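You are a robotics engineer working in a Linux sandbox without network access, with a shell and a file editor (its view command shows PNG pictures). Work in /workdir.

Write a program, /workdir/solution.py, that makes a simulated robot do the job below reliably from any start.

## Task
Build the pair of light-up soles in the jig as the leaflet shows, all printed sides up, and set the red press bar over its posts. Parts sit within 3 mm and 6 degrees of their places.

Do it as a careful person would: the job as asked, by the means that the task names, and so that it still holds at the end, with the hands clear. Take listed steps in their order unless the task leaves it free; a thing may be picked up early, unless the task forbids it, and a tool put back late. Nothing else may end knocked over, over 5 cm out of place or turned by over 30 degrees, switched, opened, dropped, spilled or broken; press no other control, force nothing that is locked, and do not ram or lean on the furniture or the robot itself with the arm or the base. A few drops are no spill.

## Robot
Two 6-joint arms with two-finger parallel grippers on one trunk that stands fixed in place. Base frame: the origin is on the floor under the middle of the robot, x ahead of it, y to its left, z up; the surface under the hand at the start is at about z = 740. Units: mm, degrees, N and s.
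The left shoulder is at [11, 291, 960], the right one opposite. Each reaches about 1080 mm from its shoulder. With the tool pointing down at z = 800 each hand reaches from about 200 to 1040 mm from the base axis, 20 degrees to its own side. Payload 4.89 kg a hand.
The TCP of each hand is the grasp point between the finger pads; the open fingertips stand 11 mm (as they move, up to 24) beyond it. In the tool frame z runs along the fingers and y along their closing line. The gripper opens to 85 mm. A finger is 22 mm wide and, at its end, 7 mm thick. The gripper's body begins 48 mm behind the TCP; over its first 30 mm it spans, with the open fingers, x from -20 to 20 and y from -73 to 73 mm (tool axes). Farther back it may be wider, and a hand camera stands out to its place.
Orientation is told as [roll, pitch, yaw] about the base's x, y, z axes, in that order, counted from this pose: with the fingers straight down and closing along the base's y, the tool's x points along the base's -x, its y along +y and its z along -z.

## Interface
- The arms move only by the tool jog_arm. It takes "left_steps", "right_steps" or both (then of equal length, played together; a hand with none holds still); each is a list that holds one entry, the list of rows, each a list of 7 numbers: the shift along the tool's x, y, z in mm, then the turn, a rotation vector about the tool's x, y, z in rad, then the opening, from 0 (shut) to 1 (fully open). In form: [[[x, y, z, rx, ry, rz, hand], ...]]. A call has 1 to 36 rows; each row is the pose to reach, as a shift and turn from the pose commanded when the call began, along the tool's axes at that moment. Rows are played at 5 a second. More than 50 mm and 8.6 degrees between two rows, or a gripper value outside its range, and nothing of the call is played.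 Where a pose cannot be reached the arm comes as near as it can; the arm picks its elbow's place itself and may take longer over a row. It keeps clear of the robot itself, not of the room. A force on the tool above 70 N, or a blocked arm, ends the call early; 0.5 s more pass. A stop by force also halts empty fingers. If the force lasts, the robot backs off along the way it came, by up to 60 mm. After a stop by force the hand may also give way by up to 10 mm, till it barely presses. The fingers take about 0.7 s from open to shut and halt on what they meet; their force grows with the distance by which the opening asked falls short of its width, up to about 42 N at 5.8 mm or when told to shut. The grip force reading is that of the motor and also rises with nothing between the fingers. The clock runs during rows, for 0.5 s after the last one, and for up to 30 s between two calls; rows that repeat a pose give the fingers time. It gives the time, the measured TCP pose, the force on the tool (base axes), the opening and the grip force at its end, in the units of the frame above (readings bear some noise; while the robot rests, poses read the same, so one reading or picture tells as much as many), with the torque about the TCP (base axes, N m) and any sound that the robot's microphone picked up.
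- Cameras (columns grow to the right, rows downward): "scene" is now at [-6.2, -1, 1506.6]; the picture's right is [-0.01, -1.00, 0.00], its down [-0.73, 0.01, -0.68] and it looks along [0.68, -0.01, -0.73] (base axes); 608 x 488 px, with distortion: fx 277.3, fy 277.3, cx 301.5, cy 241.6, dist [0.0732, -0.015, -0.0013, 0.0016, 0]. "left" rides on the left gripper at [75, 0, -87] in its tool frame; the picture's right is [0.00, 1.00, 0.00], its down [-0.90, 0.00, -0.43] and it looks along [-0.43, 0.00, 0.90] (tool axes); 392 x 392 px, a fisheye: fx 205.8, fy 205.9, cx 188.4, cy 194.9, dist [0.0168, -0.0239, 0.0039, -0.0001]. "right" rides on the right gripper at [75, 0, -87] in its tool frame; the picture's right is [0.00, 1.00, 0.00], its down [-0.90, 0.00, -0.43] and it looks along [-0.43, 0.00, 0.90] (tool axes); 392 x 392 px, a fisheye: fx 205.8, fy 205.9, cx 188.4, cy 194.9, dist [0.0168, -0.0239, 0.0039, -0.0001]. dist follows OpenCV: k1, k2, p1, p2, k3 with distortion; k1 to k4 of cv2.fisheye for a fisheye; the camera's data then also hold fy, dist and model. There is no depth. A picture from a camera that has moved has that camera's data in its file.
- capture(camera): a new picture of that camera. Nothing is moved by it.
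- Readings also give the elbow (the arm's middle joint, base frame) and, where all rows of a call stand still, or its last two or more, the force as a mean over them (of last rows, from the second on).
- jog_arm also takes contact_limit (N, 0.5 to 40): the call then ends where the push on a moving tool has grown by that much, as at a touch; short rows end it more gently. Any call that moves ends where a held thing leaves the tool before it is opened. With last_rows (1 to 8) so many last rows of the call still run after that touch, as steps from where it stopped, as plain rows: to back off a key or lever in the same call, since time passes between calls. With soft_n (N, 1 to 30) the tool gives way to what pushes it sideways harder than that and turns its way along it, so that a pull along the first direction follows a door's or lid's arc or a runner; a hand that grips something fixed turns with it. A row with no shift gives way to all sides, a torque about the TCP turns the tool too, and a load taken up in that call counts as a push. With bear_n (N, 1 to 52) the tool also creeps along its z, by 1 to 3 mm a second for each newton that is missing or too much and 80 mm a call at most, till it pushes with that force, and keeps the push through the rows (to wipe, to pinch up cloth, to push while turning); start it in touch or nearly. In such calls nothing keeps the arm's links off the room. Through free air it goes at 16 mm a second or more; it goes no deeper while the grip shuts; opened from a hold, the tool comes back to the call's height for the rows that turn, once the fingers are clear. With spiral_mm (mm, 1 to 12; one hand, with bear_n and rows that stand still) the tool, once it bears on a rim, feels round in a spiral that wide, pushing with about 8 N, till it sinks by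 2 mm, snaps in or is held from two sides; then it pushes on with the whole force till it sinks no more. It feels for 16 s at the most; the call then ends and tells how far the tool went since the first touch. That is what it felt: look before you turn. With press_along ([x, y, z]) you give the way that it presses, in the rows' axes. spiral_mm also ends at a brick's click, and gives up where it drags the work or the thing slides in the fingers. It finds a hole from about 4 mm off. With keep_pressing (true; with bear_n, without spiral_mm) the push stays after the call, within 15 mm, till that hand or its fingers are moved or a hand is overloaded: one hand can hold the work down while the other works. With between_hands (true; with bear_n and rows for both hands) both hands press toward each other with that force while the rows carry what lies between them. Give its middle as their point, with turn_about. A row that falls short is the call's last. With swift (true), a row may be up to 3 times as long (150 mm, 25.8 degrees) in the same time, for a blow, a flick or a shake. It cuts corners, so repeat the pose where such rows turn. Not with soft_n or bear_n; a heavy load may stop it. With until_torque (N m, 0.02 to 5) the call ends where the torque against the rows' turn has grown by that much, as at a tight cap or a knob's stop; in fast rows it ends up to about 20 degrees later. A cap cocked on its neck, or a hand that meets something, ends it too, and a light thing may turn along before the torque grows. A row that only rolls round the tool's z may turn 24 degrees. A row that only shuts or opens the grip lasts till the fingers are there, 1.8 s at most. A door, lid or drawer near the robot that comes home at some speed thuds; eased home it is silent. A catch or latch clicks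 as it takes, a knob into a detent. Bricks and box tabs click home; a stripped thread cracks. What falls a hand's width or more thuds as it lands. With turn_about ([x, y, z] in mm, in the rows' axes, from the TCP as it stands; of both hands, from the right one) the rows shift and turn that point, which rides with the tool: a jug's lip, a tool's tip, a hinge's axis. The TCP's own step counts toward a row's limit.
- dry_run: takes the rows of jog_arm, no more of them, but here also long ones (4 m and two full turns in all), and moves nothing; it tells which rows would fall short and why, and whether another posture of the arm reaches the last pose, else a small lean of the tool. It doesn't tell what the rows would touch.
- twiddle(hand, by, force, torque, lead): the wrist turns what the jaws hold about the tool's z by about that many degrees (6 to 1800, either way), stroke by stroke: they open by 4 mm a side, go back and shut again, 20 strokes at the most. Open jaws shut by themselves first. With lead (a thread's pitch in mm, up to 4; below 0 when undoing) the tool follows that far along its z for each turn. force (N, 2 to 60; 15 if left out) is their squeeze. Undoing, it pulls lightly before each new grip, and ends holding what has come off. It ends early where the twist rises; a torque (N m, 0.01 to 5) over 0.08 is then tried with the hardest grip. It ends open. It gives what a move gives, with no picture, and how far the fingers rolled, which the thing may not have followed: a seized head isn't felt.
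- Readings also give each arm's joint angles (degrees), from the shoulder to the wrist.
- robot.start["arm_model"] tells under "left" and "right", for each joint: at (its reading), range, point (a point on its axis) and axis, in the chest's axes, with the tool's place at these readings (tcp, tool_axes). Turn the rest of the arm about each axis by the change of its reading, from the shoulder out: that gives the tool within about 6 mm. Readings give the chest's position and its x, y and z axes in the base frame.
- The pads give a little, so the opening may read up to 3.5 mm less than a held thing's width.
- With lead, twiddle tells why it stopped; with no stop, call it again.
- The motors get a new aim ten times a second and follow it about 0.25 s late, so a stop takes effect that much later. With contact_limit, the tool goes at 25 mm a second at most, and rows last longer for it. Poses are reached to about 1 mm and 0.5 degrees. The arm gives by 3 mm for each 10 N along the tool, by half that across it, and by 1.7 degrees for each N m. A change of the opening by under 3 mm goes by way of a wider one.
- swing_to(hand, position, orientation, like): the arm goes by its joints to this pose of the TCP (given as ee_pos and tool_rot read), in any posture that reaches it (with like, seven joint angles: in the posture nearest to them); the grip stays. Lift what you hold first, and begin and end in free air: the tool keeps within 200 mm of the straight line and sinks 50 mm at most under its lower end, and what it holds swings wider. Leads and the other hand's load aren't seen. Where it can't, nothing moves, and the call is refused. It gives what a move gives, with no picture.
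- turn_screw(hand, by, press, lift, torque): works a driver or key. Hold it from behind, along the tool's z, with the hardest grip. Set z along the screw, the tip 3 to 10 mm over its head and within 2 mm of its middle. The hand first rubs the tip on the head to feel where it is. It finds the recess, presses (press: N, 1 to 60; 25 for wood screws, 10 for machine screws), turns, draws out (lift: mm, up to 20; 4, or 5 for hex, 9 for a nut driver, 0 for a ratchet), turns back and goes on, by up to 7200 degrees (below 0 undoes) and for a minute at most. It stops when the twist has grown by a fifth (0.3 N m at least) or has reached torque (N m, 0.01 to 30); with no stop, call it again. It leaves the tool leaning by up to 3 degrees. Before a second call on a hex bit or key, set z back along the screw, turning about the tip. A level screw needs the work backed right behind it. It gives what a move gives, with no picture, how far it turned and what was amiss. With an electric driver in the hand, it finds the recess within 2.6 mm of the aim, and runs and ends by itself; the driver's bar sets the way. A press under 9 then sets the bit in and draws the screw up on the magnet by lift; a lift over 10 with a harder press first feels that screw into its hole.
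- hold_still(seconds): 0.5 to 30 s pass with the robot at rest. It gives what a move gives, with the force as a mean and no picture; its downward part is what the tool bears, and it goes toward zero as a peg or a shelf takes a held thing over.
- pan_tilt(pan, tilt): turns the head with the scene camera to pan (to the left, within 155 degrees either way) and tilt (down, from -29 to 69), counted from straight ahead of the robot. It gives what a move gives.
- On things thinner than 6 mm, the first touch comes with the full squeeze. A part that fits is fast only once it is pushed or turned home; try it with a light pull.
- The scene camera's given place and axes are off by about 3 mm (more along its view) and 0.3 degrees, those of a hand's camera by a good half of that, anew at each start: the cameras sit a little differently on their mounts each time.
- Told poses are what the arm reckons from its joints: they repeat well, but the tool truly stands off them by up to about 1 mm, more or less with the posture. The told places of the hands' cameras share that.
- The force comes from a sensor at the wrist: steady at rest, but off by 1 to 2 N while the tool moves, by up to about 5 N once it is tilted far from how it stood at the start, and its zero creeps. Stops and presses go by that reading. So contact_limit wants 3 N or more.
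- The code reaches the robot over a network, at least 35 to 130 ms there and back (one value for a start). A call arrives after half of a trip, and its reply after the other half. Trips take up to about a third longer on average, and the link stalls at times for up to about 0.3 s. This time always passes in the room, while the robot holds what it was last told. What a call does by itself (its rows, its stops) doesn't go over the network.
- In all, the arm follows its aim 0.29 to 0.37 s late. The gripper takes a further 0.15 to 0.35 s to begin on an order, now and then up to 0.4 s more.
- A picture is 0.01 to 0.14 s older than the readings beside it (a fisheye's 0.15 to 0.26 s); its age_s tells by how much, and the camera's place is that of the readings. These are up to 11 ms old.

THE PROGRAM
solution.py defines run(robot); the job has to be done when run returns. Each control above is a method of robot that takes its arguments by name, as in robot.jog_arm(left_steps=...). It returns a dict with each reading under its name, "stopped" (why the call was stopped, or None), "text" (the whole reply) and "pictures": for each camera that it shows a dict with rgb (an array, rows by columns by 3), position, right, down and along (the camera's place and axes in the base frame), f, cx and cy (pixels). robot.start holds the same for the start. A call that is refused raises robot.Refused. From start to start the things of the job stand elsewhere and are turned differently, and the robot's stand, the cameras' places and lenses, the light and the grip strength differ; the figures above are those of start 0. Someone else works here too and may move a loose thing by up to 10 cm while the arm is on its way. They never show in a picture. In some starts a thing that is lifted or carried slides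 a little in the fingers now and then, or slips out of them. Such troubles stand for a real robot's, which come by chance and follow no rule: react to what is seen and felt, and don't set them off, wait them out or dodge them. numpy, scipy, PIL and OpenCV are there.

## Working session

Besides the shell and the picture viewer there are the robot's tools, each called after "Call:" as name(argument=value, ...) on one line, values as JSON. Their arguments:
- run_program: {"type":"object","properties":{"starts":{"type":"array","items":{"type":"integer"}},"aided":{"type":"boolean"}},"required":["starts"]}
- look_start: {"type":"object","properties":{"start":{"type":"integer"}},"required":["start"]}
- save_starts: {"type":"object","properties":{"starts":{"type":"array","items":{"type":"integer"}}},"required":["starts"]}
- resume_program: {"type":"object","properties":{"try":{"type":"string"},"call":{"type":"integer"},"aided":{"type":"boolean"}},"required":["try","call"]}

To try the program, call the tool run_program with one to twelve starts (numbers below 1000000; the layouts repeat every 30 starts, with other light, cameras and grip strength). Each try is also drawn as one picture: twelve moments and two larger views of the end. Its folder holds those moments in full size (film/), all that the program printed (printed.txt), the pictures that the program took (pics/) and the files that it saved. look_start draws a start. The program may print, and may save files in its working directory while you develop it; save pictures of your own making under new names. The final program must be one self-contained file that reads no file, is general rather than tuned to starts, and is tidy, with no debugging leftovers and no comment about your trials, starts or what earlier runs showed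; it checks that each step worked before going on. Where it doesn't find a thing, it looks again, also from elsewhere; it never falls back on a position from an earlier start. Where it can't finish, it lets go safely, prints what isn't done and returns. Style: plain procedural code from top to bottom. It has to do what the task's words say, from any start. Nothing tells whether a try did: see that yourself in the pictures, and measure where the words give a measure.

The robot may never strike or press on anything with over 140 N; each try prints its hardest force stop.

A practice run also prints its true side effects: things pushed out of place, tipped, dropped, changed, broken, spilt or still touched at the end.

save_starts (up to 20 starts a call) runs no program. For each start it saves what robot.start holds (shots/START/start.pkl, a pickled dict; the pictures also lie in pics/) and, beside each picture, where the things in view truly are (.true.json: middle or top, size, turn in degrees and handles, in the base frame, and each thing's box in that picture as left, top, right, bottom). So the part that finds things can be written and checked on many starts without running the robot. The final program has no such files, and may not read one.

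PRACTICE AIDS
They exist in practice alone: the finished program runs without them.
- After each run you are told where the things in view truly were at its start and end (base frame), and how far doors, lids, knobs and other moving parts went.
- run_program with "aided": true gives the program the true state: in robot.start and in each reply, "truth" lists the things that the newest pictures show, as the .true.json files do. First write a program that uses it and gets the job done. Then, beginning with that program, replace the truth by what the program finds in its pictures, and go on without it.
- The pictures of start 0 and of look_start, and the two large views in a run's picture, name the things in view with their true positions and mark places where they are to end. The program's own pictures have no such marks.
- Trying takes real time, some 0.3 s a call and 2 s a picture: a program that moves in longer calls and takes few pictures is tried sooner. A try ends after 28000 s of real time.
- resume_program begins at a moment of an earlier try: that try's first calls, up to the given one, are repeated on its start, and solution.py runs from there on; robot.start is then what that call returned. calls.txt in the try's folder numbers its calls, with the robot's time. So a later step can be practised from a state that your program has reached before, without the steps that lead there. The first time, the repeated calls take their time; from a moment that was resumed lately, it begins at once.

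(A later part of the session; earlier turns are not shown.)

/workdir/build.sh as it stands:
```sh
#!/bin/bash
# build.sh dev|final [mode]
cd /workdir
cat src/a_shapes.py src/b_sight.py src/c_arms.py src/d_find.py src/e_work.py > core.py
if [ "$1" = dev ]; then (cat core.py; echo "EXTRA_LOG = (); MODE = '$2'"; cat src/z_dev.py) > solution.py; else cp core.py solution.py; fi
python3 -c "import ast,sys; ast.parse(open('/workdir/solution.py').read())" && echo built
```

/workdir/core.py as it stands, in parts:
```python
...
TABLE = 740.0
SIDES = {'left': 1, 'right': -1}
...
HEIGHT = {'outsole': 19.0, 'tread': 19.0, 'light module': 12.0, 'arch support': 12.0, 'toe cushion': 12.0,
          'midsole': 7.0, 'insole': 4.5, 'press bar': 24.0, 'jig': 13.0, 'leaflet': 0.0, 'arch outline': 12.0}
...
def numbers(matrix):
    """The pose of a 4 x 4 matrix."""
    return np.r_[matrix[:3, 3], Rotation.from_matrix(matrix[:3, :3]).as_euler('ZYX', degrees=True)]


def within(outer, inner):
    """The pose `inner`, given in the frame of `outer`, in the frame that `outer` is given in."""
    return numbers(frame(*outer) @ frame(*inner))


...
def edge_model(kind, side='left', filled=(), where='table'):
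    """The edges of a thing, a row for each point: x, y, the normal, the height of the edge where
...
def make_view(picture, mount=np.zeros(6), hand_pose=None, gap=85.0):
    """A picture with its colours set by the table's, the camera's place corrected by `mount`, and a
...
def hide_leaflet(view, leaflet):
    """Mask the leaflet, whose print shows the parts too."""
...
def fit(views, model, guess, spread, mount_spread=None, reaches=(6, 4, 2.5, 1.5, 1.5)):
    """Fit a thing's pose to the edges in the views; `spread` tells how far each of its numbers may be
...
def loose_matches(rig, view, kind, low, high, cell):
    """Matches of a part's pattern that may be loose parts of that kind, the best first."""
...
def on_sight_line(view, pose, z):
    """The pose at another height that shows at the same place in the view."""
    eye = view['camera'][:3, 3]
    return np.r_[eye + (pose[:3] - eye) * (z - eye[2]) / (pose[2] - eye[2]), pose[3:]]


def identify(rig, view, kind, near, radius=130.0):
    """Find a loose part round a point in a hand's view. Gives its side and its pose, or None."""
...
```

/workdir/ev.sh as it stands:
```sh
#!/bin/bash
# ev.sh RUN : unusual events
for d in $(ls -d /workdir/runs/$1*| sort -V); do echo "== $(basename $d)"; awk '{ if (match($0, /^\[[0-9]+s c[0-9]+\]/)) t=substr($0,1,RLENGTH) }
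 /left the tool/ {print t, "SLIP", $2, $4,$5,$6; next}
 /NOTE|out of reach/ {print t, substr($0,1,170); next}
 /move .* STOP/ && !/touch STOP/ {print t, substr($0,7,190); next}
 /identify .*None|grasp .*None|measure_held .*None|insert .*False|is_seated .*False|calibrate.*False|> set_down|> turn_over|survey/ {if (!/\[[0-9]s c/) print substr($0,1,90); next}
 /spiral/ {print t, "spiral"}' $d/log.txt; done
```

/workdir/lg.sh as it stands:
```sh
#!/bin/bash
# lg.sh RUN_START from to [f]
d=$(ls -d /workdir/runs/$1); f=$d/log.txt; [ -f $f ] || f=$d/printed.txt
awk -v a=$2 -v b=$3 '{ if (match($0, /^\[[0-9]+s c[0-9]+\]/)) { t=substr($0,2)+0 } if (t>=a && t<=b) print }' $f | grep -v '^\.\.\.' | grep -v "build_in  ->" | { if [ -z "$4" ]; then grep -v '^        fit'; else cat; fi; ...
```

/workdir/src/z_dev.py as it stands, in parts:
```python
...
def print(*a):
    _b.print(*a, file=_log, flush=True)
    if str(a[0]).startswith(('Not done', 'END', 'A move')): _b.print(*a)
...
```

View /workdir/runs/024_start213/film.png

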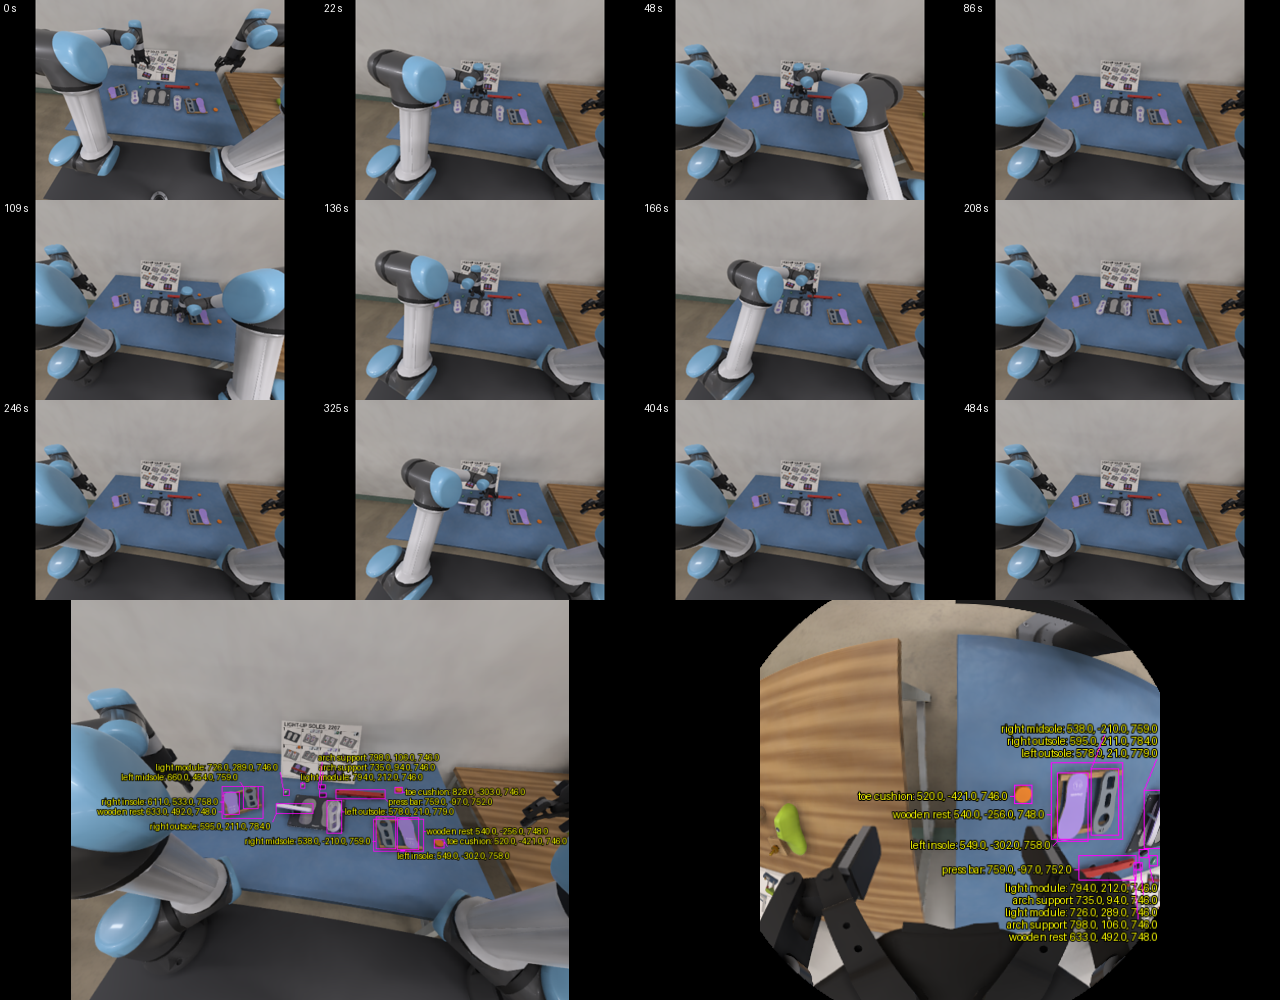

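```bash
cd /workdir && cp solution.py final_v1.py && grep -n hold_still runs/024_start21*/calls.txt | awk -F: '{print $1}' | uniq -c; grep hold_still runs/024_start213/calls.txt; ./build.sh dev
```

```text
      2 runs/024_start210/calls.txt
      1 runs/024_start211/calls.txt
      1 runs/024_start212/calls.txt
      6 runs/024_start213/calls.txt
      2 runs/024_start214/calls.txt
      2 runs/024_start215/calls.txt
      1 runs/024_start216/calls.txt
      2 runs/024_start217/calls.txt
      1 runs/024_start218/calls.txt
      2 runs/024_start219/calls.txt
4 7.2 s hold_still
39 73.7 s hold_still
62 116.3 s hold_still
86 158.5 s hold_still
107 192.9 s hold_still
128 228.9 s hold_still
built
```

Call:
run_program(starts=[213], aided=true)

```text
start 213: the program ran to its end; ended at 653 s after 368 calls; force stops 0; side effects: none; picture: runs/025_start213/film.png
truly, at the start (base frame, mm): left outsole middle [556.0, -99.0, 749.0], turned -90.0 degrees; light module middle [794.0, 212.0, 746.0], turned -88.0 degrees; arch support middle [735.0, 94.0, 746.0], turned 21.0 degrees; toe cushion middle [828.0, -303.0, 746.0], turned -17.0 degrees; left midsole middle [660.0, 454.0, 759.0], turned -60.0 degrees; left insole middle [549.0, -302.0, 758.0], turned -85.0 degrees; right outsole middle [585.0, 306.0, 749.0], turned 106.0 degrees; light module middle [726.0, 289.0, 746.0], turned -100.0 degrees; arch support middle [798.0, 106.0, 746.0], turned -1.0 degrees; toe cushion middle [520.0, -421.0, 746.0], turned 142.0 degrees; right midsole middle [538.0, -210.0, 759.0], turned -82.0 degrees; right insole middle [611.0, 533.0, 758.0], turned -57.0 degrees; press bar middle [759.0, -97.0, 752.0], turned 91.0 degrees; leaflet middle [943.0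, 138.0, 873.0], turned -90.0 degrees; wooden rest middle [540.0, -256.0, 748.0], turned -83.0 degrees; wooden rest middle [633.0, 492.0, 748.0], turned -58.0 degrees
truly, at the end (base frame, mm): left outsole middle [616.0, 153.0, 757.0], turned -90.0 degrees; left insole middle [615.0, 153.0, 766.0], turned -90.0 degrees; right outsole middle [616.0, 47.0, 757.0], turned -90.0 degrees; right insole middle [615.0, 48.0, 766.0], turned -90.0 degrees; press bar middle [570.0, 100.0, 780.0], turned 90.0 degrees; wooden rest middle [633.0, 492.0, 748.0], turned -58.0 degrees; wooden rest middle [540.0, -256.0, 748.0], turned -83.0 degrees
END [653s c368] 13 done; views 70 cpu 23
```

```bash
cd /workdir && ./ev.sh 025; ls runs/024_start213/pics/*.png | xargs -n1 basename | tr '\n' ' '; sed -n 90,140p runs/024_start213/calls.txt | tr '\n' ';'; cat mont.py; cat runs/024_start213/pics/042_right.json; W=200 ./lg.sh 025_start213 55 110
```

```text
== 025_start213
[68s c37] SLIP the [428.7, 560.8, 1021.2]
[68s c37] move right  STOP (559 25.7 845.7 -0 -0.1 -0.4) want (588.28 152.18 791.51 0.09 0.03 0) F [0.4, 0.0, -0.1] T [0.0, 0.06, 0.01] gap 51.9  
[71s c39]   insert  -> False 
[79s c44]   is_seated [right outsole left] -> False 
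[88s c48]   identify [outsole] -> None 
[90s c50]   identify [outsole] -> None 
[94s c52]   survey [] ->  
[299s c169] > set_down [ left arch support right (734.39 94.14 740.45 110.58 0 0) (-0.15 -
000_left.png 000_right.png 000_scene.png 006_scene.png 008_left.png 012_left.png 015_left.png 025_right.png 029_right.png 032_right.png 040_right.png 042_right.png 056_right.png 061_left.png 064_left.png 066_scene.png 069_right.png 071_right.png 086_right.png 091_left.png 094_left.png 096_scene.png 098_left.png 101_left.png 114_left.png 116_left.png 118_left.png 120_scene.png 122_left.png 124_left.png 137_left.png 139_left.png 141_left.png 144_scene.png 146_left.png 148_left.png 161_left.png 163_left.png 165_left.png 168_scene.png 171_right.png 173_right.png 176_right.png 178_right.png 181_left.png 183_left.png 185_left.png 188_left.png 191_right.png 193_right.png 195_right.png 197_right.png 201_left.png 203_left.png 205_left.png 207_left.png 209_left.png 212_left.png 214_left.png 216_left.png 218_left.png 220_left.png 222_left.png 224_left.png 227_left.png 230_right.png 232_right.png 234_right.png 236_right.png 239_right.png 241_right.png 244_left.png 246_left.png 248_left.png 252_right.png 254_right.png 257_left.png 259_left.png 261_left.png 264_left.png 266_left.png 268_left.png 270_left.png 272_left.png 274_left.png 278_right.png 280_right.png 282_right.png 284_right.png 287_left.png 291_right.png 293_right.png 295_right.png 297_right.png 299_right.png 301_right.png 304_right.png 306_right.png 308_right.png 310_right.png 312_right.png 314_right.png 316_right.png 318_right.png 322_left.png 90 166.1 s jog_arm;91 166.2 s capture;92 168.1 s jog_arm;93 168.2 s capture;94 170.5 s jog_arm;95 170.7 s capture;96 174.2 s jog_arm;97 174.3 s capture;98 179.1 s jog_arm;99 179.2 s capture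;100 181.8 s jog_arm;101 181.9 s capture;102 182.9 s jog_arm;103 185.2 s jog_arm;104 187.6 s jog_arm;105 188.9 s jog_arm;106 191.7 s jog_arm;107 192.9 s hold_still;108 195.2 s jog_arm;109 196.9 s jog_arm;110 197.9 s swing_to;111 200.2 s jog_arm;112 200.3 s capture;113 202.3 s jog_arm;114 202.4 s capture;115 204.7 s jog_arm;116 204.8 s capture;117 208.3 s jog_arm;118 208.5 s capture;119 213.6 s jog_arm;120 213.8 s capture;121 216.2 s jog_arm;122 216.4 s capture;123 217.4 s jog_arm;124 219.8 s jog_arm;125 221.9 s jog_arm;126 223.3 s jog_arm;127 227.8 s jog_arm;128 228.9 s hold_still;129 231.1 s jog_arm;130 232.8 s jog_arm;131 233.8 s swing_to;132 237.9 s jog_arm;133 238.0 s capture;134 239.9 s jog_arm;135 240.1 s capture;136 242.3 s jog_arm;137 242.4 s capture;138 245.9 s jog_arm;139 246.0 s capture;140 248.4 s swing_to;import pickle, numpy as np, cv2, sys
ims=[]
for s in range(int(sys.argv[1]),int(sys.argv[2])):
    d=pickle.load(open(f'shots/{s}/start.pkl','rb'))
    im=d['pictures']['scene']['rgb'][100:380,60:560].copy()
    cv2.putText(im,str(s),(5,20),0,0.7,(255,255,0),2)
    ims.append(im)
while len(ims)%3: ims.append(np.zeros_like(ims[0]))
m=np.vstack([np.hstack(ims[i:i+3]) for i in range(0,len(ims),3)])
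cv2.imwrite('v/m.png',m[...,::-1])
{"position": [455.3, -99.1, 879.3], "right": [0.005, 1.0, 0.0015], "down": [0.9037, -0.0052, 0.4282], "along": [0.4282, -0.0007, -0.9037], "f": 205.8, "cx": 188.4, "cy": 194.9, "fy": 205.9, "dist": [0.0168, -0.0239, 0.0039, -0.0001], "model": "fisheye", "age_s": 0.189}[55s c29]   calibrate [right] -> True (616.16 99.64 740.33 -0.05 0 0)(1.17 2.98 2.66 -0 0.1 -0.14)(858.08 141.08 740 0 0 0)
[55s c29] > inspect [ outsole (551.76 -101.24 740 0 0 0)] {}
[58s c31]   identify [outsole] -> [left (556.8 -98.48 740.41 -0.27 -0.16 -0.04)] 
        truth [('left outs', [556.0, -99.0, 749.0], 0.0, 0), ('right out', [585.0, 306.0, 749.0], 196.0, 0)]
[58s c31]   inspect  -> {hand=right grip=(-28 0 27.7 0 0 0) width=58.50 opening=67.50 direct=True cost=4.92 kind=outsole side=left pose=(556.8 -98.48 740.41 -0.27 -0.16 -0.04) view= overturned=False} 
      move right touch ok (528.8 -98.6 768.2 -0.1 -0.1 0) want (528.89 -98.42 768.13 -0.23 0 0) F [0.1, 0.2, 0.2] gap 67.3  
      move right  ok (528.9 -98.4 768.6 -0.1 -0.1 0) want  F [-0.1, 0.0, -0.2] gap 58.9  
[68s c37]   grasp [] -> (27.94 -0.08 -28.16 -0.13 -0.03 -0.06) 
[68s c37] > insert [ outsole left right (27.94 -0.08 -28.16 -0.13 -0.03 -0.06) 58.50] {}
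      left the tool [428.7, 560.8, 1021.2] [558.0, 27.4, 845.8] 85.3 54.8
      move right  STOP (559 25.7 845.7 -0 -0.1 -0.4) want (588.28 152.18 791.51 0.09 0.03 0) F [0.4, 0.0, -0.1] gap 51.9  
[71s c39]   insert  -> False 
      move right  ok (559 25.8 845.7 -0 -0.1 -0.4) want  F [0.4, 0.0, -0.2] gap 66.7  
[79s c44]   is_seated [right outsole left] -> False 
        truth [('left outs', [548.0, -101.0, 749.0], -1.0, 0), ('right out', [585.0, 306.0, 749.0], 196.0, 0)]
[79s c44] > inspect [ outsole (616.16 99.64 740.33 -0.05 0 0)] {}
[88s c48]   identify [outsole] -> None 
        truth [('left outs', [548.0, -101.0, 749.0], -1.0, 0), ('right out', [585.0, 306.0, 749.0], 196.0, 0)]
[90s c50]   identify [outsole] -> None 
        truth [('left outs', [548.0, -101.0, 749.0], -1.0, 0), ('right out', [585.0, 306.0, 749.0], 196.0, 0)]
[90s c50]   inspect  -> None 
[94s c52]   survey [] ->  
        truth []
[94s c52] > inspect [ outsole (545.76 -104.24 740 0 0 0)] {}
[100s c54]   identify [outsole] -> [left (548.87 -100.76 740.19 -0.61 -0.16 0.01)] 
        truth [('left outs', [548.0, -101.0, 749.0], -1.0, 0), ('right out', [585.0, 306.0, 749.0], 196.0, 0)]
[100s c54]   inspect  -> {hand=right grip=(-28 0 27.7 0 0 0) width=58.50 opening=67.50 direct=True cost=4.83 kind=outsole side=left pose=(548.87 -100.76 740.19 -0.61 -0.16 0.01) view= overturned=False
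      move right touch ok (521.5 -100.8 767.7 -0.7 0.1 -0.3) want (520.86 -100.45 767.97 -0.61 0 0) F [0.3, 0.2, 0.1] gap 67.9  
      move right  ok (520.4 -100.7 768.1 -0.8 0.1 -0.3) want  F [0.1, -0.2, 0.6] gap 59.2  
[109s c60]   grasp [] -> (28.51 0.49 -27.67 0.19 -0.32 0.29) 
[109s c60] > insert [ outsole left right (28.51 0.49 -27.67 0.19 -0.32 0.29) 58.50] {}
```

```bash
cd /workdir && cat > pm.py <<'EOF'
"""pm.py RUN names... : montage of a run's pictures"""
import sys, cv2, numpy as np
ims=[]
for n in sys.argv[2:]:
    im=cv2.imread(f'runs/{sys.argv[1]}/pics/{n}.png')
    if 'scene' in n: im=cv2.resize(im[180:320,180:440],(392,211),interpolation=cv2.INTER_CUBIC); im=np.vstack([im,np.zeros((181,392,3),np.uint8)])
    cv2.putText(im,n,(5,20),0,0.6,(0,255,255),2); ims.append(im)
while len(ims)%4: ims.append(np.zeros_like(ims[0]))
cv2.imwrite('v/m.png',np.vstack([np.hstack(ims[i:i+4]) for i in range(0,len(ims),4)]))
EOF
python3 pm.py 024_start213 042_right 056_right 066_scene 071_right 086_right 096_scene 101_left 114_left 120_scene 124_left 137_left 144_scene 148_left 161_left 163_left 168_scene
```

```text
(no output)
```

View /workdir/v/m.png

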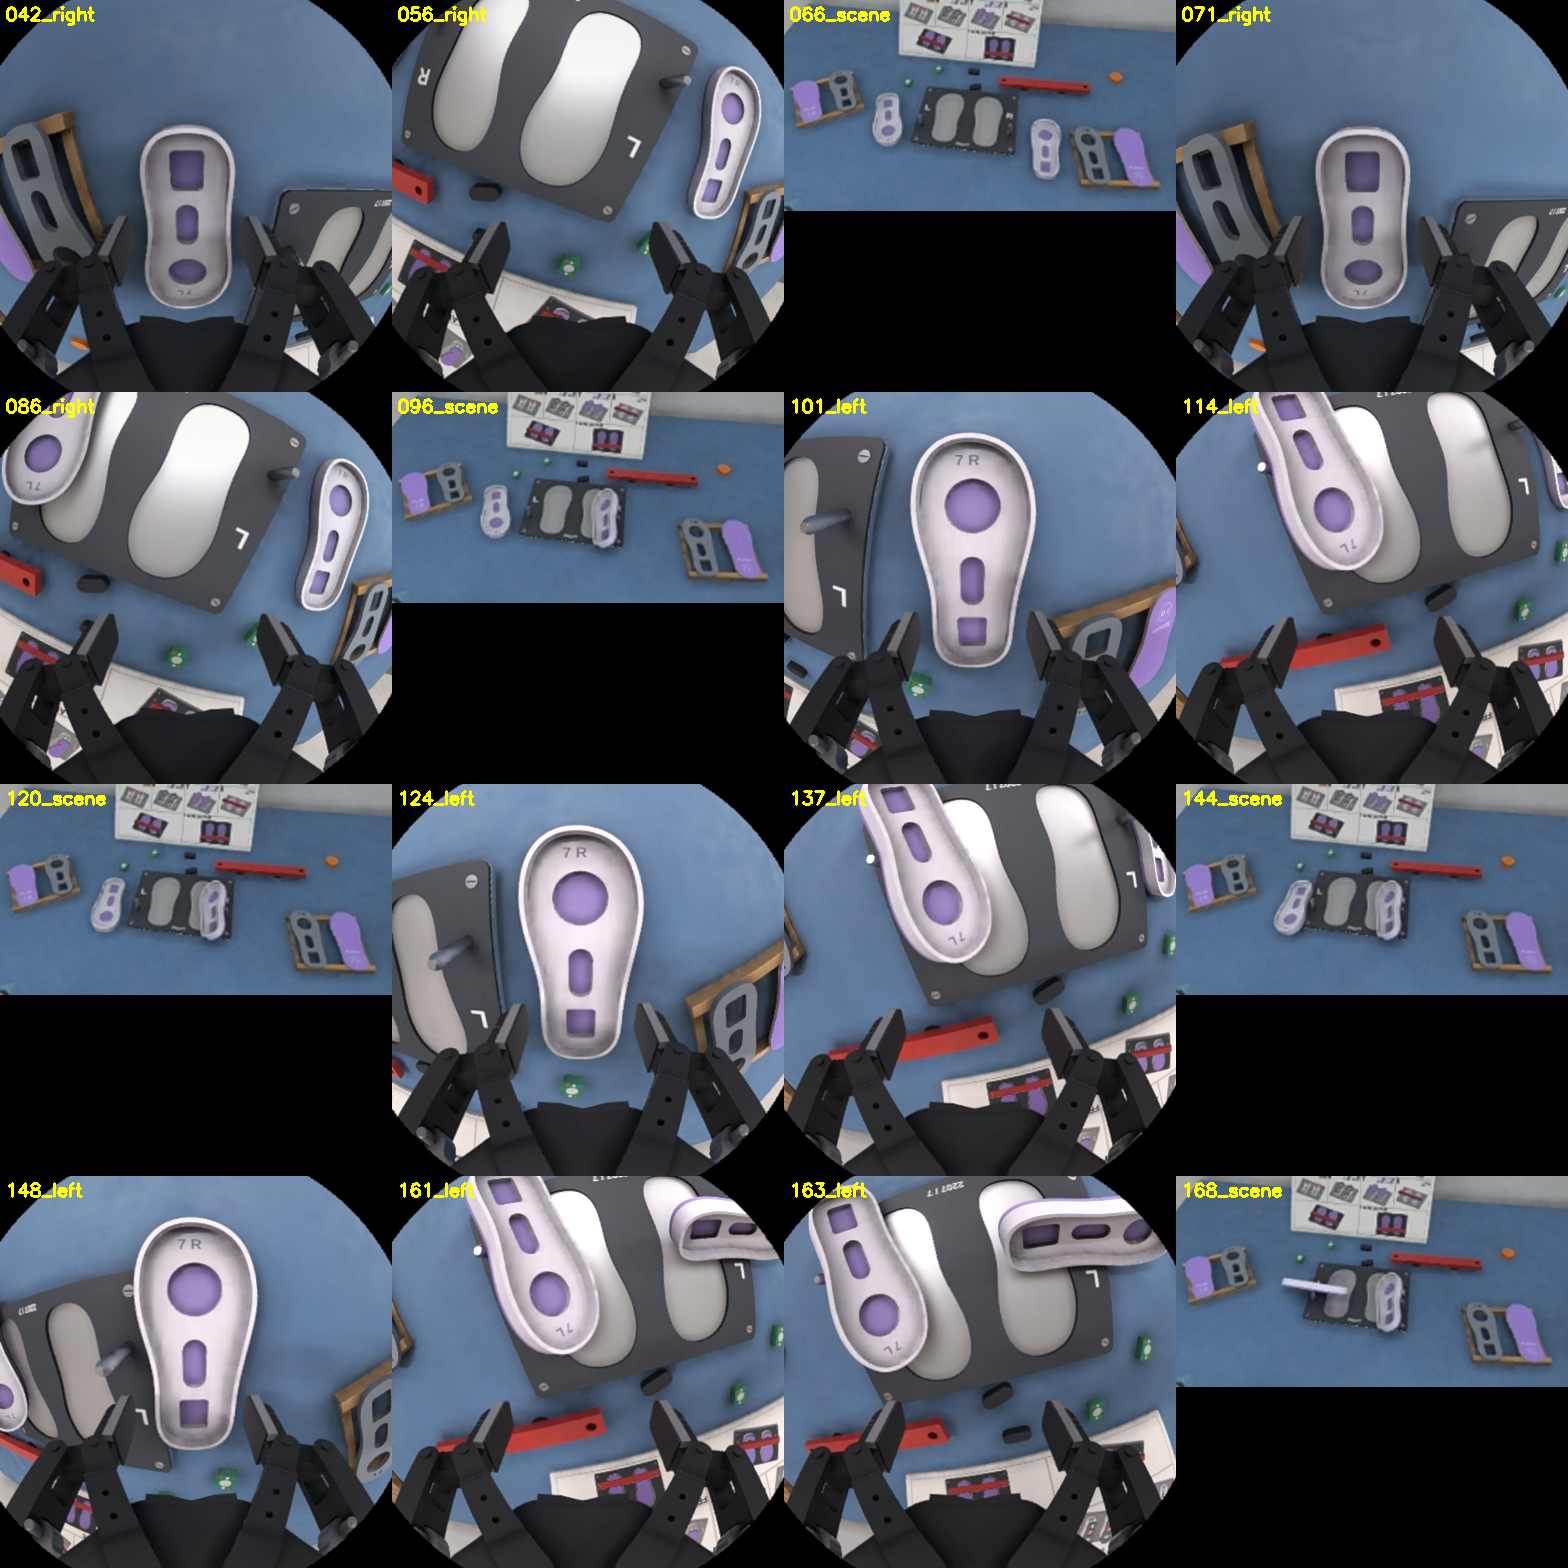

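```bash
cd /workdir && for d in $(ls -d runs/0*| sort -V); do [ -f $d/log.txt ] || continue; grep -q "DROP at" $d/log.txt && continue; awk -v D=$(basename $d) '/> insert|> set_down|> turn_over|> salvage/ {last=$0; n++} /left the tool/ && !/move/ {print D, "carry", n, substr(last,1,50), "|", $4,$5,$6,$7,$8,$9,$10,$11}' $d/log.txt; done; ls -d runs/0* | wc -l; grep -L "DROP at" runs/0*/log.txt | wc -l; for s in 210 214 215 217 219; do grep hold_still runs/024_start$s/calls.txt | tail -1; done
```

```text
022_start120 carry   | [429.7, 559.8, 1019.9] [656.0, -3.3, 801.3] 85.1 2.0
022_start120 carry   | [429.9, 559.7, 1019.8] [656.1, -2.5, 800.4] 85.1 2.0
022_start120 carry   | [430.0, 559.7, 1019.6] [655.9, -3.0, 809.5] 85.1 2.0
025_start213 carry 1 [68s c37] > insert [ outsole left right (27.94 -0. | [428.7, 560.8, 1021.2] [558.0, 27.4, 845.8] 85.3 54.8
126
44
253 426.2 s hold_still
298 575.6 s hold_still
300 516.7 s hold_still
297 527.7 s hold_still
328 567.8 s hold_still
```

```bash
cd /workdir && for d in $(ls -d runs/0*| sort -V); do [ -f $d/log.txt ] || continue; grep -q "DROP at" $d/log.txt && continue; awk -v D=$(basename $d) '/> insert|> set_down|> turn_over|> salvage/ {last=$0; n++} /left the tool/ {if (n!=m) print D, "carry", n, substr(last,1,50), "|", substr($0,1,75); m=n}' $d/log.txt; done; grep -L "DROP at" runs/0*/log.txt | cut -d/ -f2 | cut -c1-3 | uniq -c | tr '\n' ' '; du -sh runs; df -h /workdir | tail -1
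```

```text
011_start1 carry 5 [189s c110] > insert [ light module right left (0. |       move left  STOP (553.9 101.7 842.3 0 0.4 0) want (560.35 98.96 808.89
011_start4 carry 13 [565s c306] > insert [ insole right left (28.14 -0 |       move left  STOP (605 642.5 799.9 2.2 0.1 0) want (688.39 148.21 799.6
013_start12 carry 12 [419s c243] > insert [ midsole left left (28.41 -0 |       move left  STOP (777.9 302.4 793 -0.5 0.1 0) want (655.65 303.6 808.3
014_start15 carry 16 [649s c336] > insert [ insole left right (27.8 -0. |       move right  STOP (736 153.5 789.2 0.2 -0.1 -0.1) want (736.5 153.5 80
014_start18 carry 11 [425s c238] > insert [ midsole right right (27.8 - |       move right  STOP (555 47.2 790 0.3 0.1 0) want (554.18 47.54 845 0.18
014_start25 carry 16 [654s c345] > insert [ insole right left (28.22 0. |       move left  STOP (705 47.7 792.9 -0.2 0.1 0.1) want (704.35 47.28 845 
014_start26 carry 5 [214s c120] > insert [ arch support left right (-0 |       move right  STOP (655 202.7 807.3 -0.2 -0.2 -0.1) want (655.05 202.23
014_start28 carry 3 [138s c83] > insert [ light module left left (-0.0 |       move left  STOP (696.9 441.5 845.4 -21.9 -0.4 0.2) want (610.55 301.4
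014_start29 carry 6 [239s c140] > insert [ arch support left left (-0. |       move left  STOP (705.9 202.8 807.3 0.1 0 0) want (705.4 203.01 807.06
019_start101 carry 6 [263s c148] > insert [ arch support right right (0 |       move right  STOP (654.5 97.6 794.7 0.1 0 0) want (654.87 98.12 845 0.
019_start101 carry 9 [396s c219] > insert [ midsole right right (27.8 - |       move right  STOP (638.2 98.2 802.5 0.6 -0.2 0.2) want (638.09 97.48 8
019_start101 carry 11 [480s c268] > insert [ midsole right right (-37.58 |       move right  STOP (703.3 97.5 824.9 0.3 0.5 0) want (703.58 97.25 798.
019_start101 carry 13 [533s c296] > insert [ midsole right right (-37.9  |       move right  STOP (726.4 97.4 789.1 -0.1 0.2 0) want (604.58 97.22 808
019_start102 carry 12 [443s c261] > insert [ midsole left left (27.7 -0. |       move left  STOP (777 303.5 788.8 0 0.2 0) want (654.67 303.14 808.2 0
019_start103 carry 8 [334s c187] > insert [ toe cushion left right (0.0 |       move right  STOP (655.9 202 807 0.2 0.1 -0.2) want (656.27 202.08 807
019_start103 carry 11 [446s c252] > insert [ midsole right right (28.12  |       move right  STOP (554.7 97.5 789.1 -0.1 0 -0.1) want (555.09 97.62 84
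019_start107 carry 5 [235s c128] > insert [ arch support left left (-0. |       move left  STOP (661.6 224 843.9 19 0.1 -0.2) want (603.59 250.29 808
019_start117 carry 4 [181s c100] > insert [ light module right left (0. |       move left  STOP (563.4 47.7 798 0.3 0 0.2) want (563.2 47.8 845 0.3 -
019_start117 carry 8 [371s c192] > insert [ toe cushion left right (0.3 |       move right  STOP (742.4 -61.3 843.8 -0.2 0.4 0) want (654.87 153.28 8
025_start213 carry 1 [68s c37] > insert [ outsole left right (27.94 -0. |       left the tool [428.7, 560.8, 1021.2] [558.0, 27.4, 845.8] 85.3 54.8
     10 011      10 013      10 014      10 019       1 021       1 022       1 023       1 025 17G	runs
/dev/vda        252G   19G   63G  23% /
```

```bash
cd /workdir && cat > t_lean.py <<'EOF'
import pickle, json, glob, sys, numpy as np, cv2
from core import *
np.set_printoptions(precision=1, suppress=True, linewidth=200)
rig = pickle.load(open('runs/025_start213/rig29.pkl', 'rb'))[0]
rig['astray'] = True
def load(name, run='024_start213'):
    p = json.load(open(f'runs/{run}/pics/{name}.json')); p['rgb'] = cv2.imread(f'runs/{run}/pics/{name}.png')[..., ::-1]
    hand = name.split('_')[1]
    r, d, a = (np.array(p[k]) for k in ('right', 'down', 'along'))
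    z = -(0.903 * a - 0.43 * d); x = 0.43 * a + 0.903 * d
    m = np.eye(4); m[:3, :3] = Rotation.from_matrix(np.array([x, r, z]).T).as_matrix(); m[:3, 3] = p['position'] + 75 * x - 87 * z
    return hide_leaflet(make_view(p, rig['mount'][hand], numbers(m), 85.0), rig['leaflet'])
if __name__ == '__main__':
    print(rig['jig'])
    for n in ['091_left', '094_left', '116_left', '163_left', '165_left', '171_right', '173_right', '176_right', '178_right', '181_left', '183_left', '185_left']:
        v = load(n); near = rig['jig']['left']
        print(n, v['camera'][:3, 3], [(round(s, 2), p[[0, 1, 3]]) for s, p in loose_matches(rig, v, 'outsole', near[:2] - 150, near[:2] + 150, 2.5)], identify(rig, v, 'outsole', near))
EOF
python3 t_lean.py; python3 pm.py 024_start213 091_left 094_left 165_left 171_right 173_right 176_right 178_right 181_left 183_left 185_left 188_left 191_right
```

```text
{'left': array([614.4,  99.8, 740.6,   0.1,   0. ,   0. ]), 'right': array([616.2,  99.6, 740.3,  -0. ,   0. ,   0. ])}
091_left [615.9  98.6 930.9] [(0.46, array([573.2,   6. ,   6. ])), (0.35, array([613.2, 151. ,   0. ])), (0.34, array([515.7,  -1.5,   6. ])), (0.33, array([ 645.7,   36. , -132. ]))] None
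094_left [570.8 143.7 931. ] [(0.42, array([ 558.2,   -1.5, -174. ])), (0.34, array([650.7, -24. , 132. ])), (0.34, array([610.7, 153.5,   0. ])), (0.33, array([510.7, -46.5,  84. ]))] None
116_left [614.9  99.  931.2] [(0.46, array([573.2,   6. ,   6. ])), (0.35, array([613.2, 151. ,   0. ])), (0.34, array([515.7,  -1.5,   6. ])), (0.33, array([ 645.7,   33.5, -132. ]))] None
163_left [614.8  99.3 931. ] [(0.46, array([573.2,   6. ,   6. ])), (0.45, array([588.2, 208.5, -96. ])), (0.35, array([515.7,  -1.5,   6. ])), (0.33, array([ 645.7,   33.5, -132. ])), (0.31, array([620.7, 156. , 174. ]))] None
165_left [569.9 144.  931.1] [(0.43, array([578.2,   1. ,  12. ])), (0.35, array([650.7, -24. , 132. ])), (0.32, array([508.2, -46.5,  78. ]))] None
171_right [600.6  21.  930.2] [(0.49, array([578.2,  18.5,   0. ])), (0.4, array([593.2, 248.5,  90. ])), (0.36, array([ 655.7,   43.5, -144. ]))] None
173_right [555.7 -24.9 930. ] [(0.37, array([583.2,  31. ,   6. ]))] None
176_right [ 559.8 -307.3  930.4] [] None
178_right [ 514.3 -352.1  930.1] [] None
181_left [618.8 537.1 931. ] [] None
183_left [573.5 582.6 931. ] [] None
185_left [666.6 570.3 930.9] [] None
```

View /workdir/v/m.png

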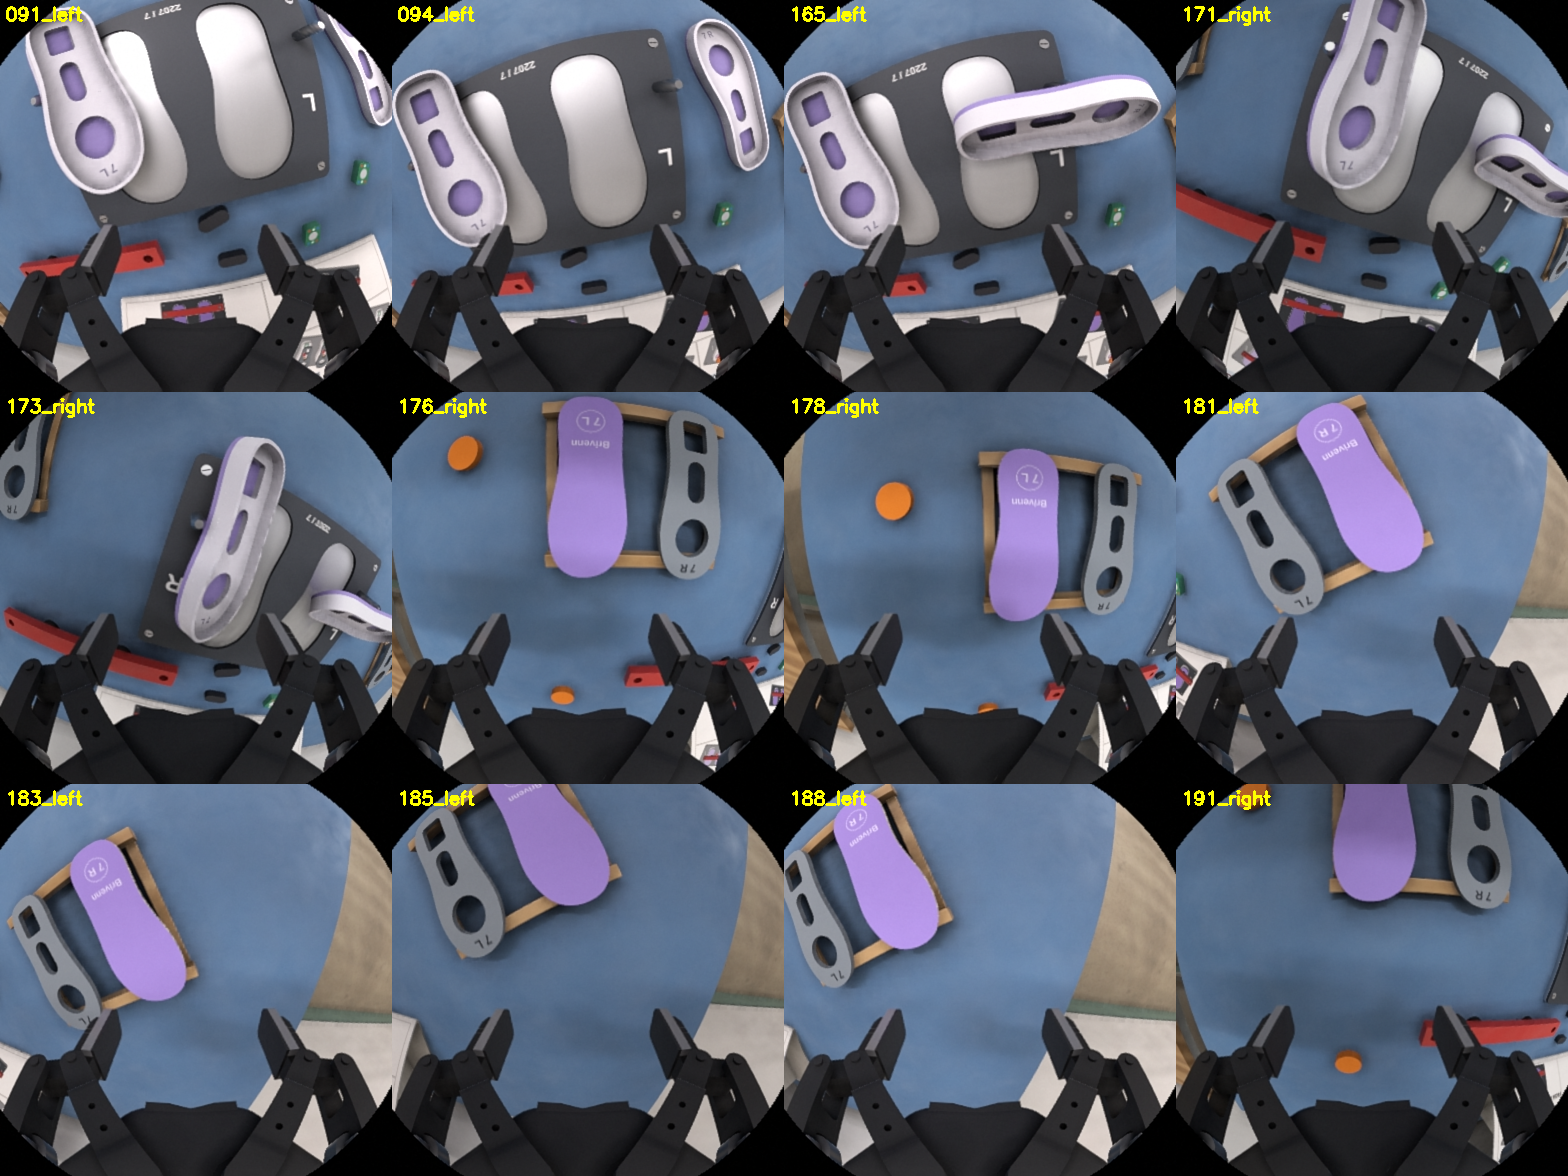

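```bash
cd /workdir && cat > t_lean2.py <<'EOF'
from t_lean import *
import time
def leaning(rig, view, kind, guess):
    out = []
    for side, turn, roll in itertools.product(SIDES, (0, 180), (-85, -60, -35, 35, 60, 85)):
        rise = 36 * abs(np.sin(np.radians(roll))) + HEIGHT[kind] / 2 * np.cos(np.radians(roll))
        middle = on_sight_line(view, guess + [0, 0, 0.7 * HEIGHT[kind], turn, 0, roll], TABLE + 11 + rise)
        start = within(middle, [0, 0, -HEIGHT[kind] * 0.7])
        pose, q = fit([view], edge_model(kind, side), start, (12, 12, 8, 10, 8, 15), reaches=(14, 10, 8, 6, 4, 2.5, 1.5, 1.5))
        out.append((round(q, 2), side, within(pose, [0, 0, HEIGHT[kind] / 2])))
    return sorted(out, key=lambda e: -e[0])
for n in ['091_left', '094_left', '161_left', '163_left', '165_left', '171_right', '173_right', '191_right','193_right','195_right','197_right','201_left','203_left','205_left','207_left']:
    v = load(n); near = rig['jig']['left']
    for s, p in loose_matches(rig, v, 'outsole', near[:2] - 150, near[:2] + 150, 2.5)[:3]:
        t = time.time(); o = leaning(rig, v, 'outsole', p)
        print(n, v['camera'][:3, 3], round(s, 2), p[[0, 1, 3]], o[0], o[1][0], o[2][0], round(time.time() - t, 1))
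EOF
python3 t_lean2.py
```

```text
091_left [615.9  98.6 930.9] 0.46 [573.2   6.    6. ] (0.87, 'left', array([578.1,  20.7, 779.2,   5. ,   0. , -42.3])) 0.87 0.47 0.7
091_left [615.9  98.6 930.9] 0.35 [613.2 151.    0. ] (0.17, 'left', array([617.1, 148.5, 774. ,  -0.8,  -0.3,  43.9])) 0.16 0.16 0.6
091_left [615.9  98.6 930.9] 0.34 [515.7  -1.5   6. ] (0.36, 'right', array([ 542.1,   21.6,  793.9, -164.4,   13. ,   59.6])) 0.35 0.29 0.6
094_left [570.8 143.7 931. ] 0.42 [ 558.2   -1.5 -174. ] (0.89, 'left', array([577.9,  20.7, 779.3,   5.2,  -0.2, -42.4])) 0.49 0.39 0.7
094_left [570.8 143.7 931. ] 0.34 [650.7 -24.  132. ] (0.16, 'left', array([644.5, -15.5, 764.3, 131.3,  -1.3,  25. ])) 0.15 0.14 0.7
094_left [570.8 143.7 931. ] 0.34 [610.7 153.5   0. ] (0.17, 'right', array([578.1, 155.8, 772.9, 177.6,  38.6, -34.2])) 0.15 0.15 0.7
161_left [614.8  46.4 930.8] 0.52 [573.2  13.5   6. ] (0.79, 'left', array([578.1,  20.6, 779.5,   5. ,  -0. , -42.5])) 0.79 0.47 0.6
161_left [614.8  46.4 930.8] 0.38 [ 650.7   41.  -138. ] (0.14, 'right', array([ 649.3,   45.1,  773.3, -141.6,    1.3,   -4.4])) 0.13 0.13 0.6
161_left [614.8  46.4 930.8] 0.33 [515.7   6.    6. ] (0.28, 'left', array([ 547.7,   20.6,  814.3, -171.7,   30.4,   60.3])) 0.28 0.25 0.6
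163_left [614.8  99.3 931. ] 0.46 [573.2   6.    6. ] (0.87, 'left', array([578. ,  20.7, 779.4,   5. ,   0.1, -42.4])) 0.87 0.48 0.7
163_left [614.8  99.3 931. ] 0.45 [588.2 208.5 -96. ] (0.3, 'left', array([590.8, 205.1, 767.9, -94.2,   9. , -47.1])) 0.29 0.27 0.6
163_left [614.8  99.3 931. ] 0.35 [515.7  -1.5   6. ] (0.37, 'right', array([ 543.1,   22.3,  795.5, -164.6,   12.1,   59.9])) 0.34 0.28 0.6
165_left [569.9 144.  931.1] 0.43 [578.2   1.   12. ] (0.92, 'left', array([578. ,  20.7, 779.5,   5.3,  -0.2, -42.8])) 0.92 0.92 0.7
165_left [569.9 144.  931.1] 0.35 [650.7 -24.  132. ] (0.18, 'right', array([634.5,  38.7, 816.7, -39.7,   4. ,  40.9])) 0.17 0.16 0.6
165_left [569.9 144.  931.1] 0.32 [508.2 -46.5  78. ] (0.39, 'left', array([512.9, -46.1, 762.1,  83.7,   8.2,  -8.7])) 0.37 0.36 0.6
171_right [600.6  21.  930.2] 0.49 [578.2  18.5   0. ] (0.8, 'left', array([579.4,  20.7, 779.4,   4.9,   0.2, -42.8])) 0.8 0.53 0.7
171_right [600.6  21.  930.2] 0.4 [593.2 248.5  90. ] (0.6, 'right', array([595.2, 210.8, 784. ,  90.7,  -5.7,  51.8])) 0.58 0.56 0.7
171_right [600.6  21.  930.2] 0.36 [ 655.7   43.5 -144. ] (0.14, 'left', array([ 647. ,   42.7,  772. , -147.2,   -0.2,  -48.9])) 0.14 0.14 0.7
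173_right [555.7 -24.9 930. ] 0.37 [583.2  31.    6. ] (0.71, 'left', array([579.3,  20.9, 779.1,   4.6,  -0.3, -42.9])) 0.71 0.58 0.7
195_right [ 502.  -318.7  929.9] 0.34 [645.7  58.5  42. ] (0.3, 'left', array([ 610.1,   -6. ,  776.6, -166.7,    2.8,    9.9])) 0.28 0.28 0.6
205_left [614.8  98.1 930.8] 0.46 [573.2   6.    6. ] (0.87, 'left', array([578.2,  20.4, 779.3,   5. ,   0.1, -42.3])) 0.87 0.49 0.7
205_left [614.8  98.1 930.8] 0.45 [588.2 208.5 -96. ] (0.3, 'right', array([591.3, 198.9, 774.7, -93.8,   8.8, -49.3])) 0.29 0.28 0.7
205_left [614.8  98.1 930.8] 0.34 [515.7  -1.5   6. ] (0.36, 'right', array([ 540.1,   20.8,  792.6, -163.9,   15.4,   60.2])) 0.36 0.3 0.6
207_left [569.7 143.3 930.8] 0.42 [578.2   1.   12. ] (0.9, 'left', array([578. ,  20.6, 779.2,   5.2,  -0.3, -42.4])) 0.9 0.9 0.8
207_left [569.7 143.3 930.8] 0.35 [650.7 -24.  132. ] (0.16, 'left', array([644.9, -17.9, 760.9, 136. ,  -4.9,  57.7])) 0.16 0.16 0.7
207_left [569.7 143.3 930.8] 0.33 [508.2 -46.5  78. ] (0.43, 'left', array([514.1, -48.9, 760.2,  87.5,  10.8,  -3.2])) 0.38 0.38 0.6
```

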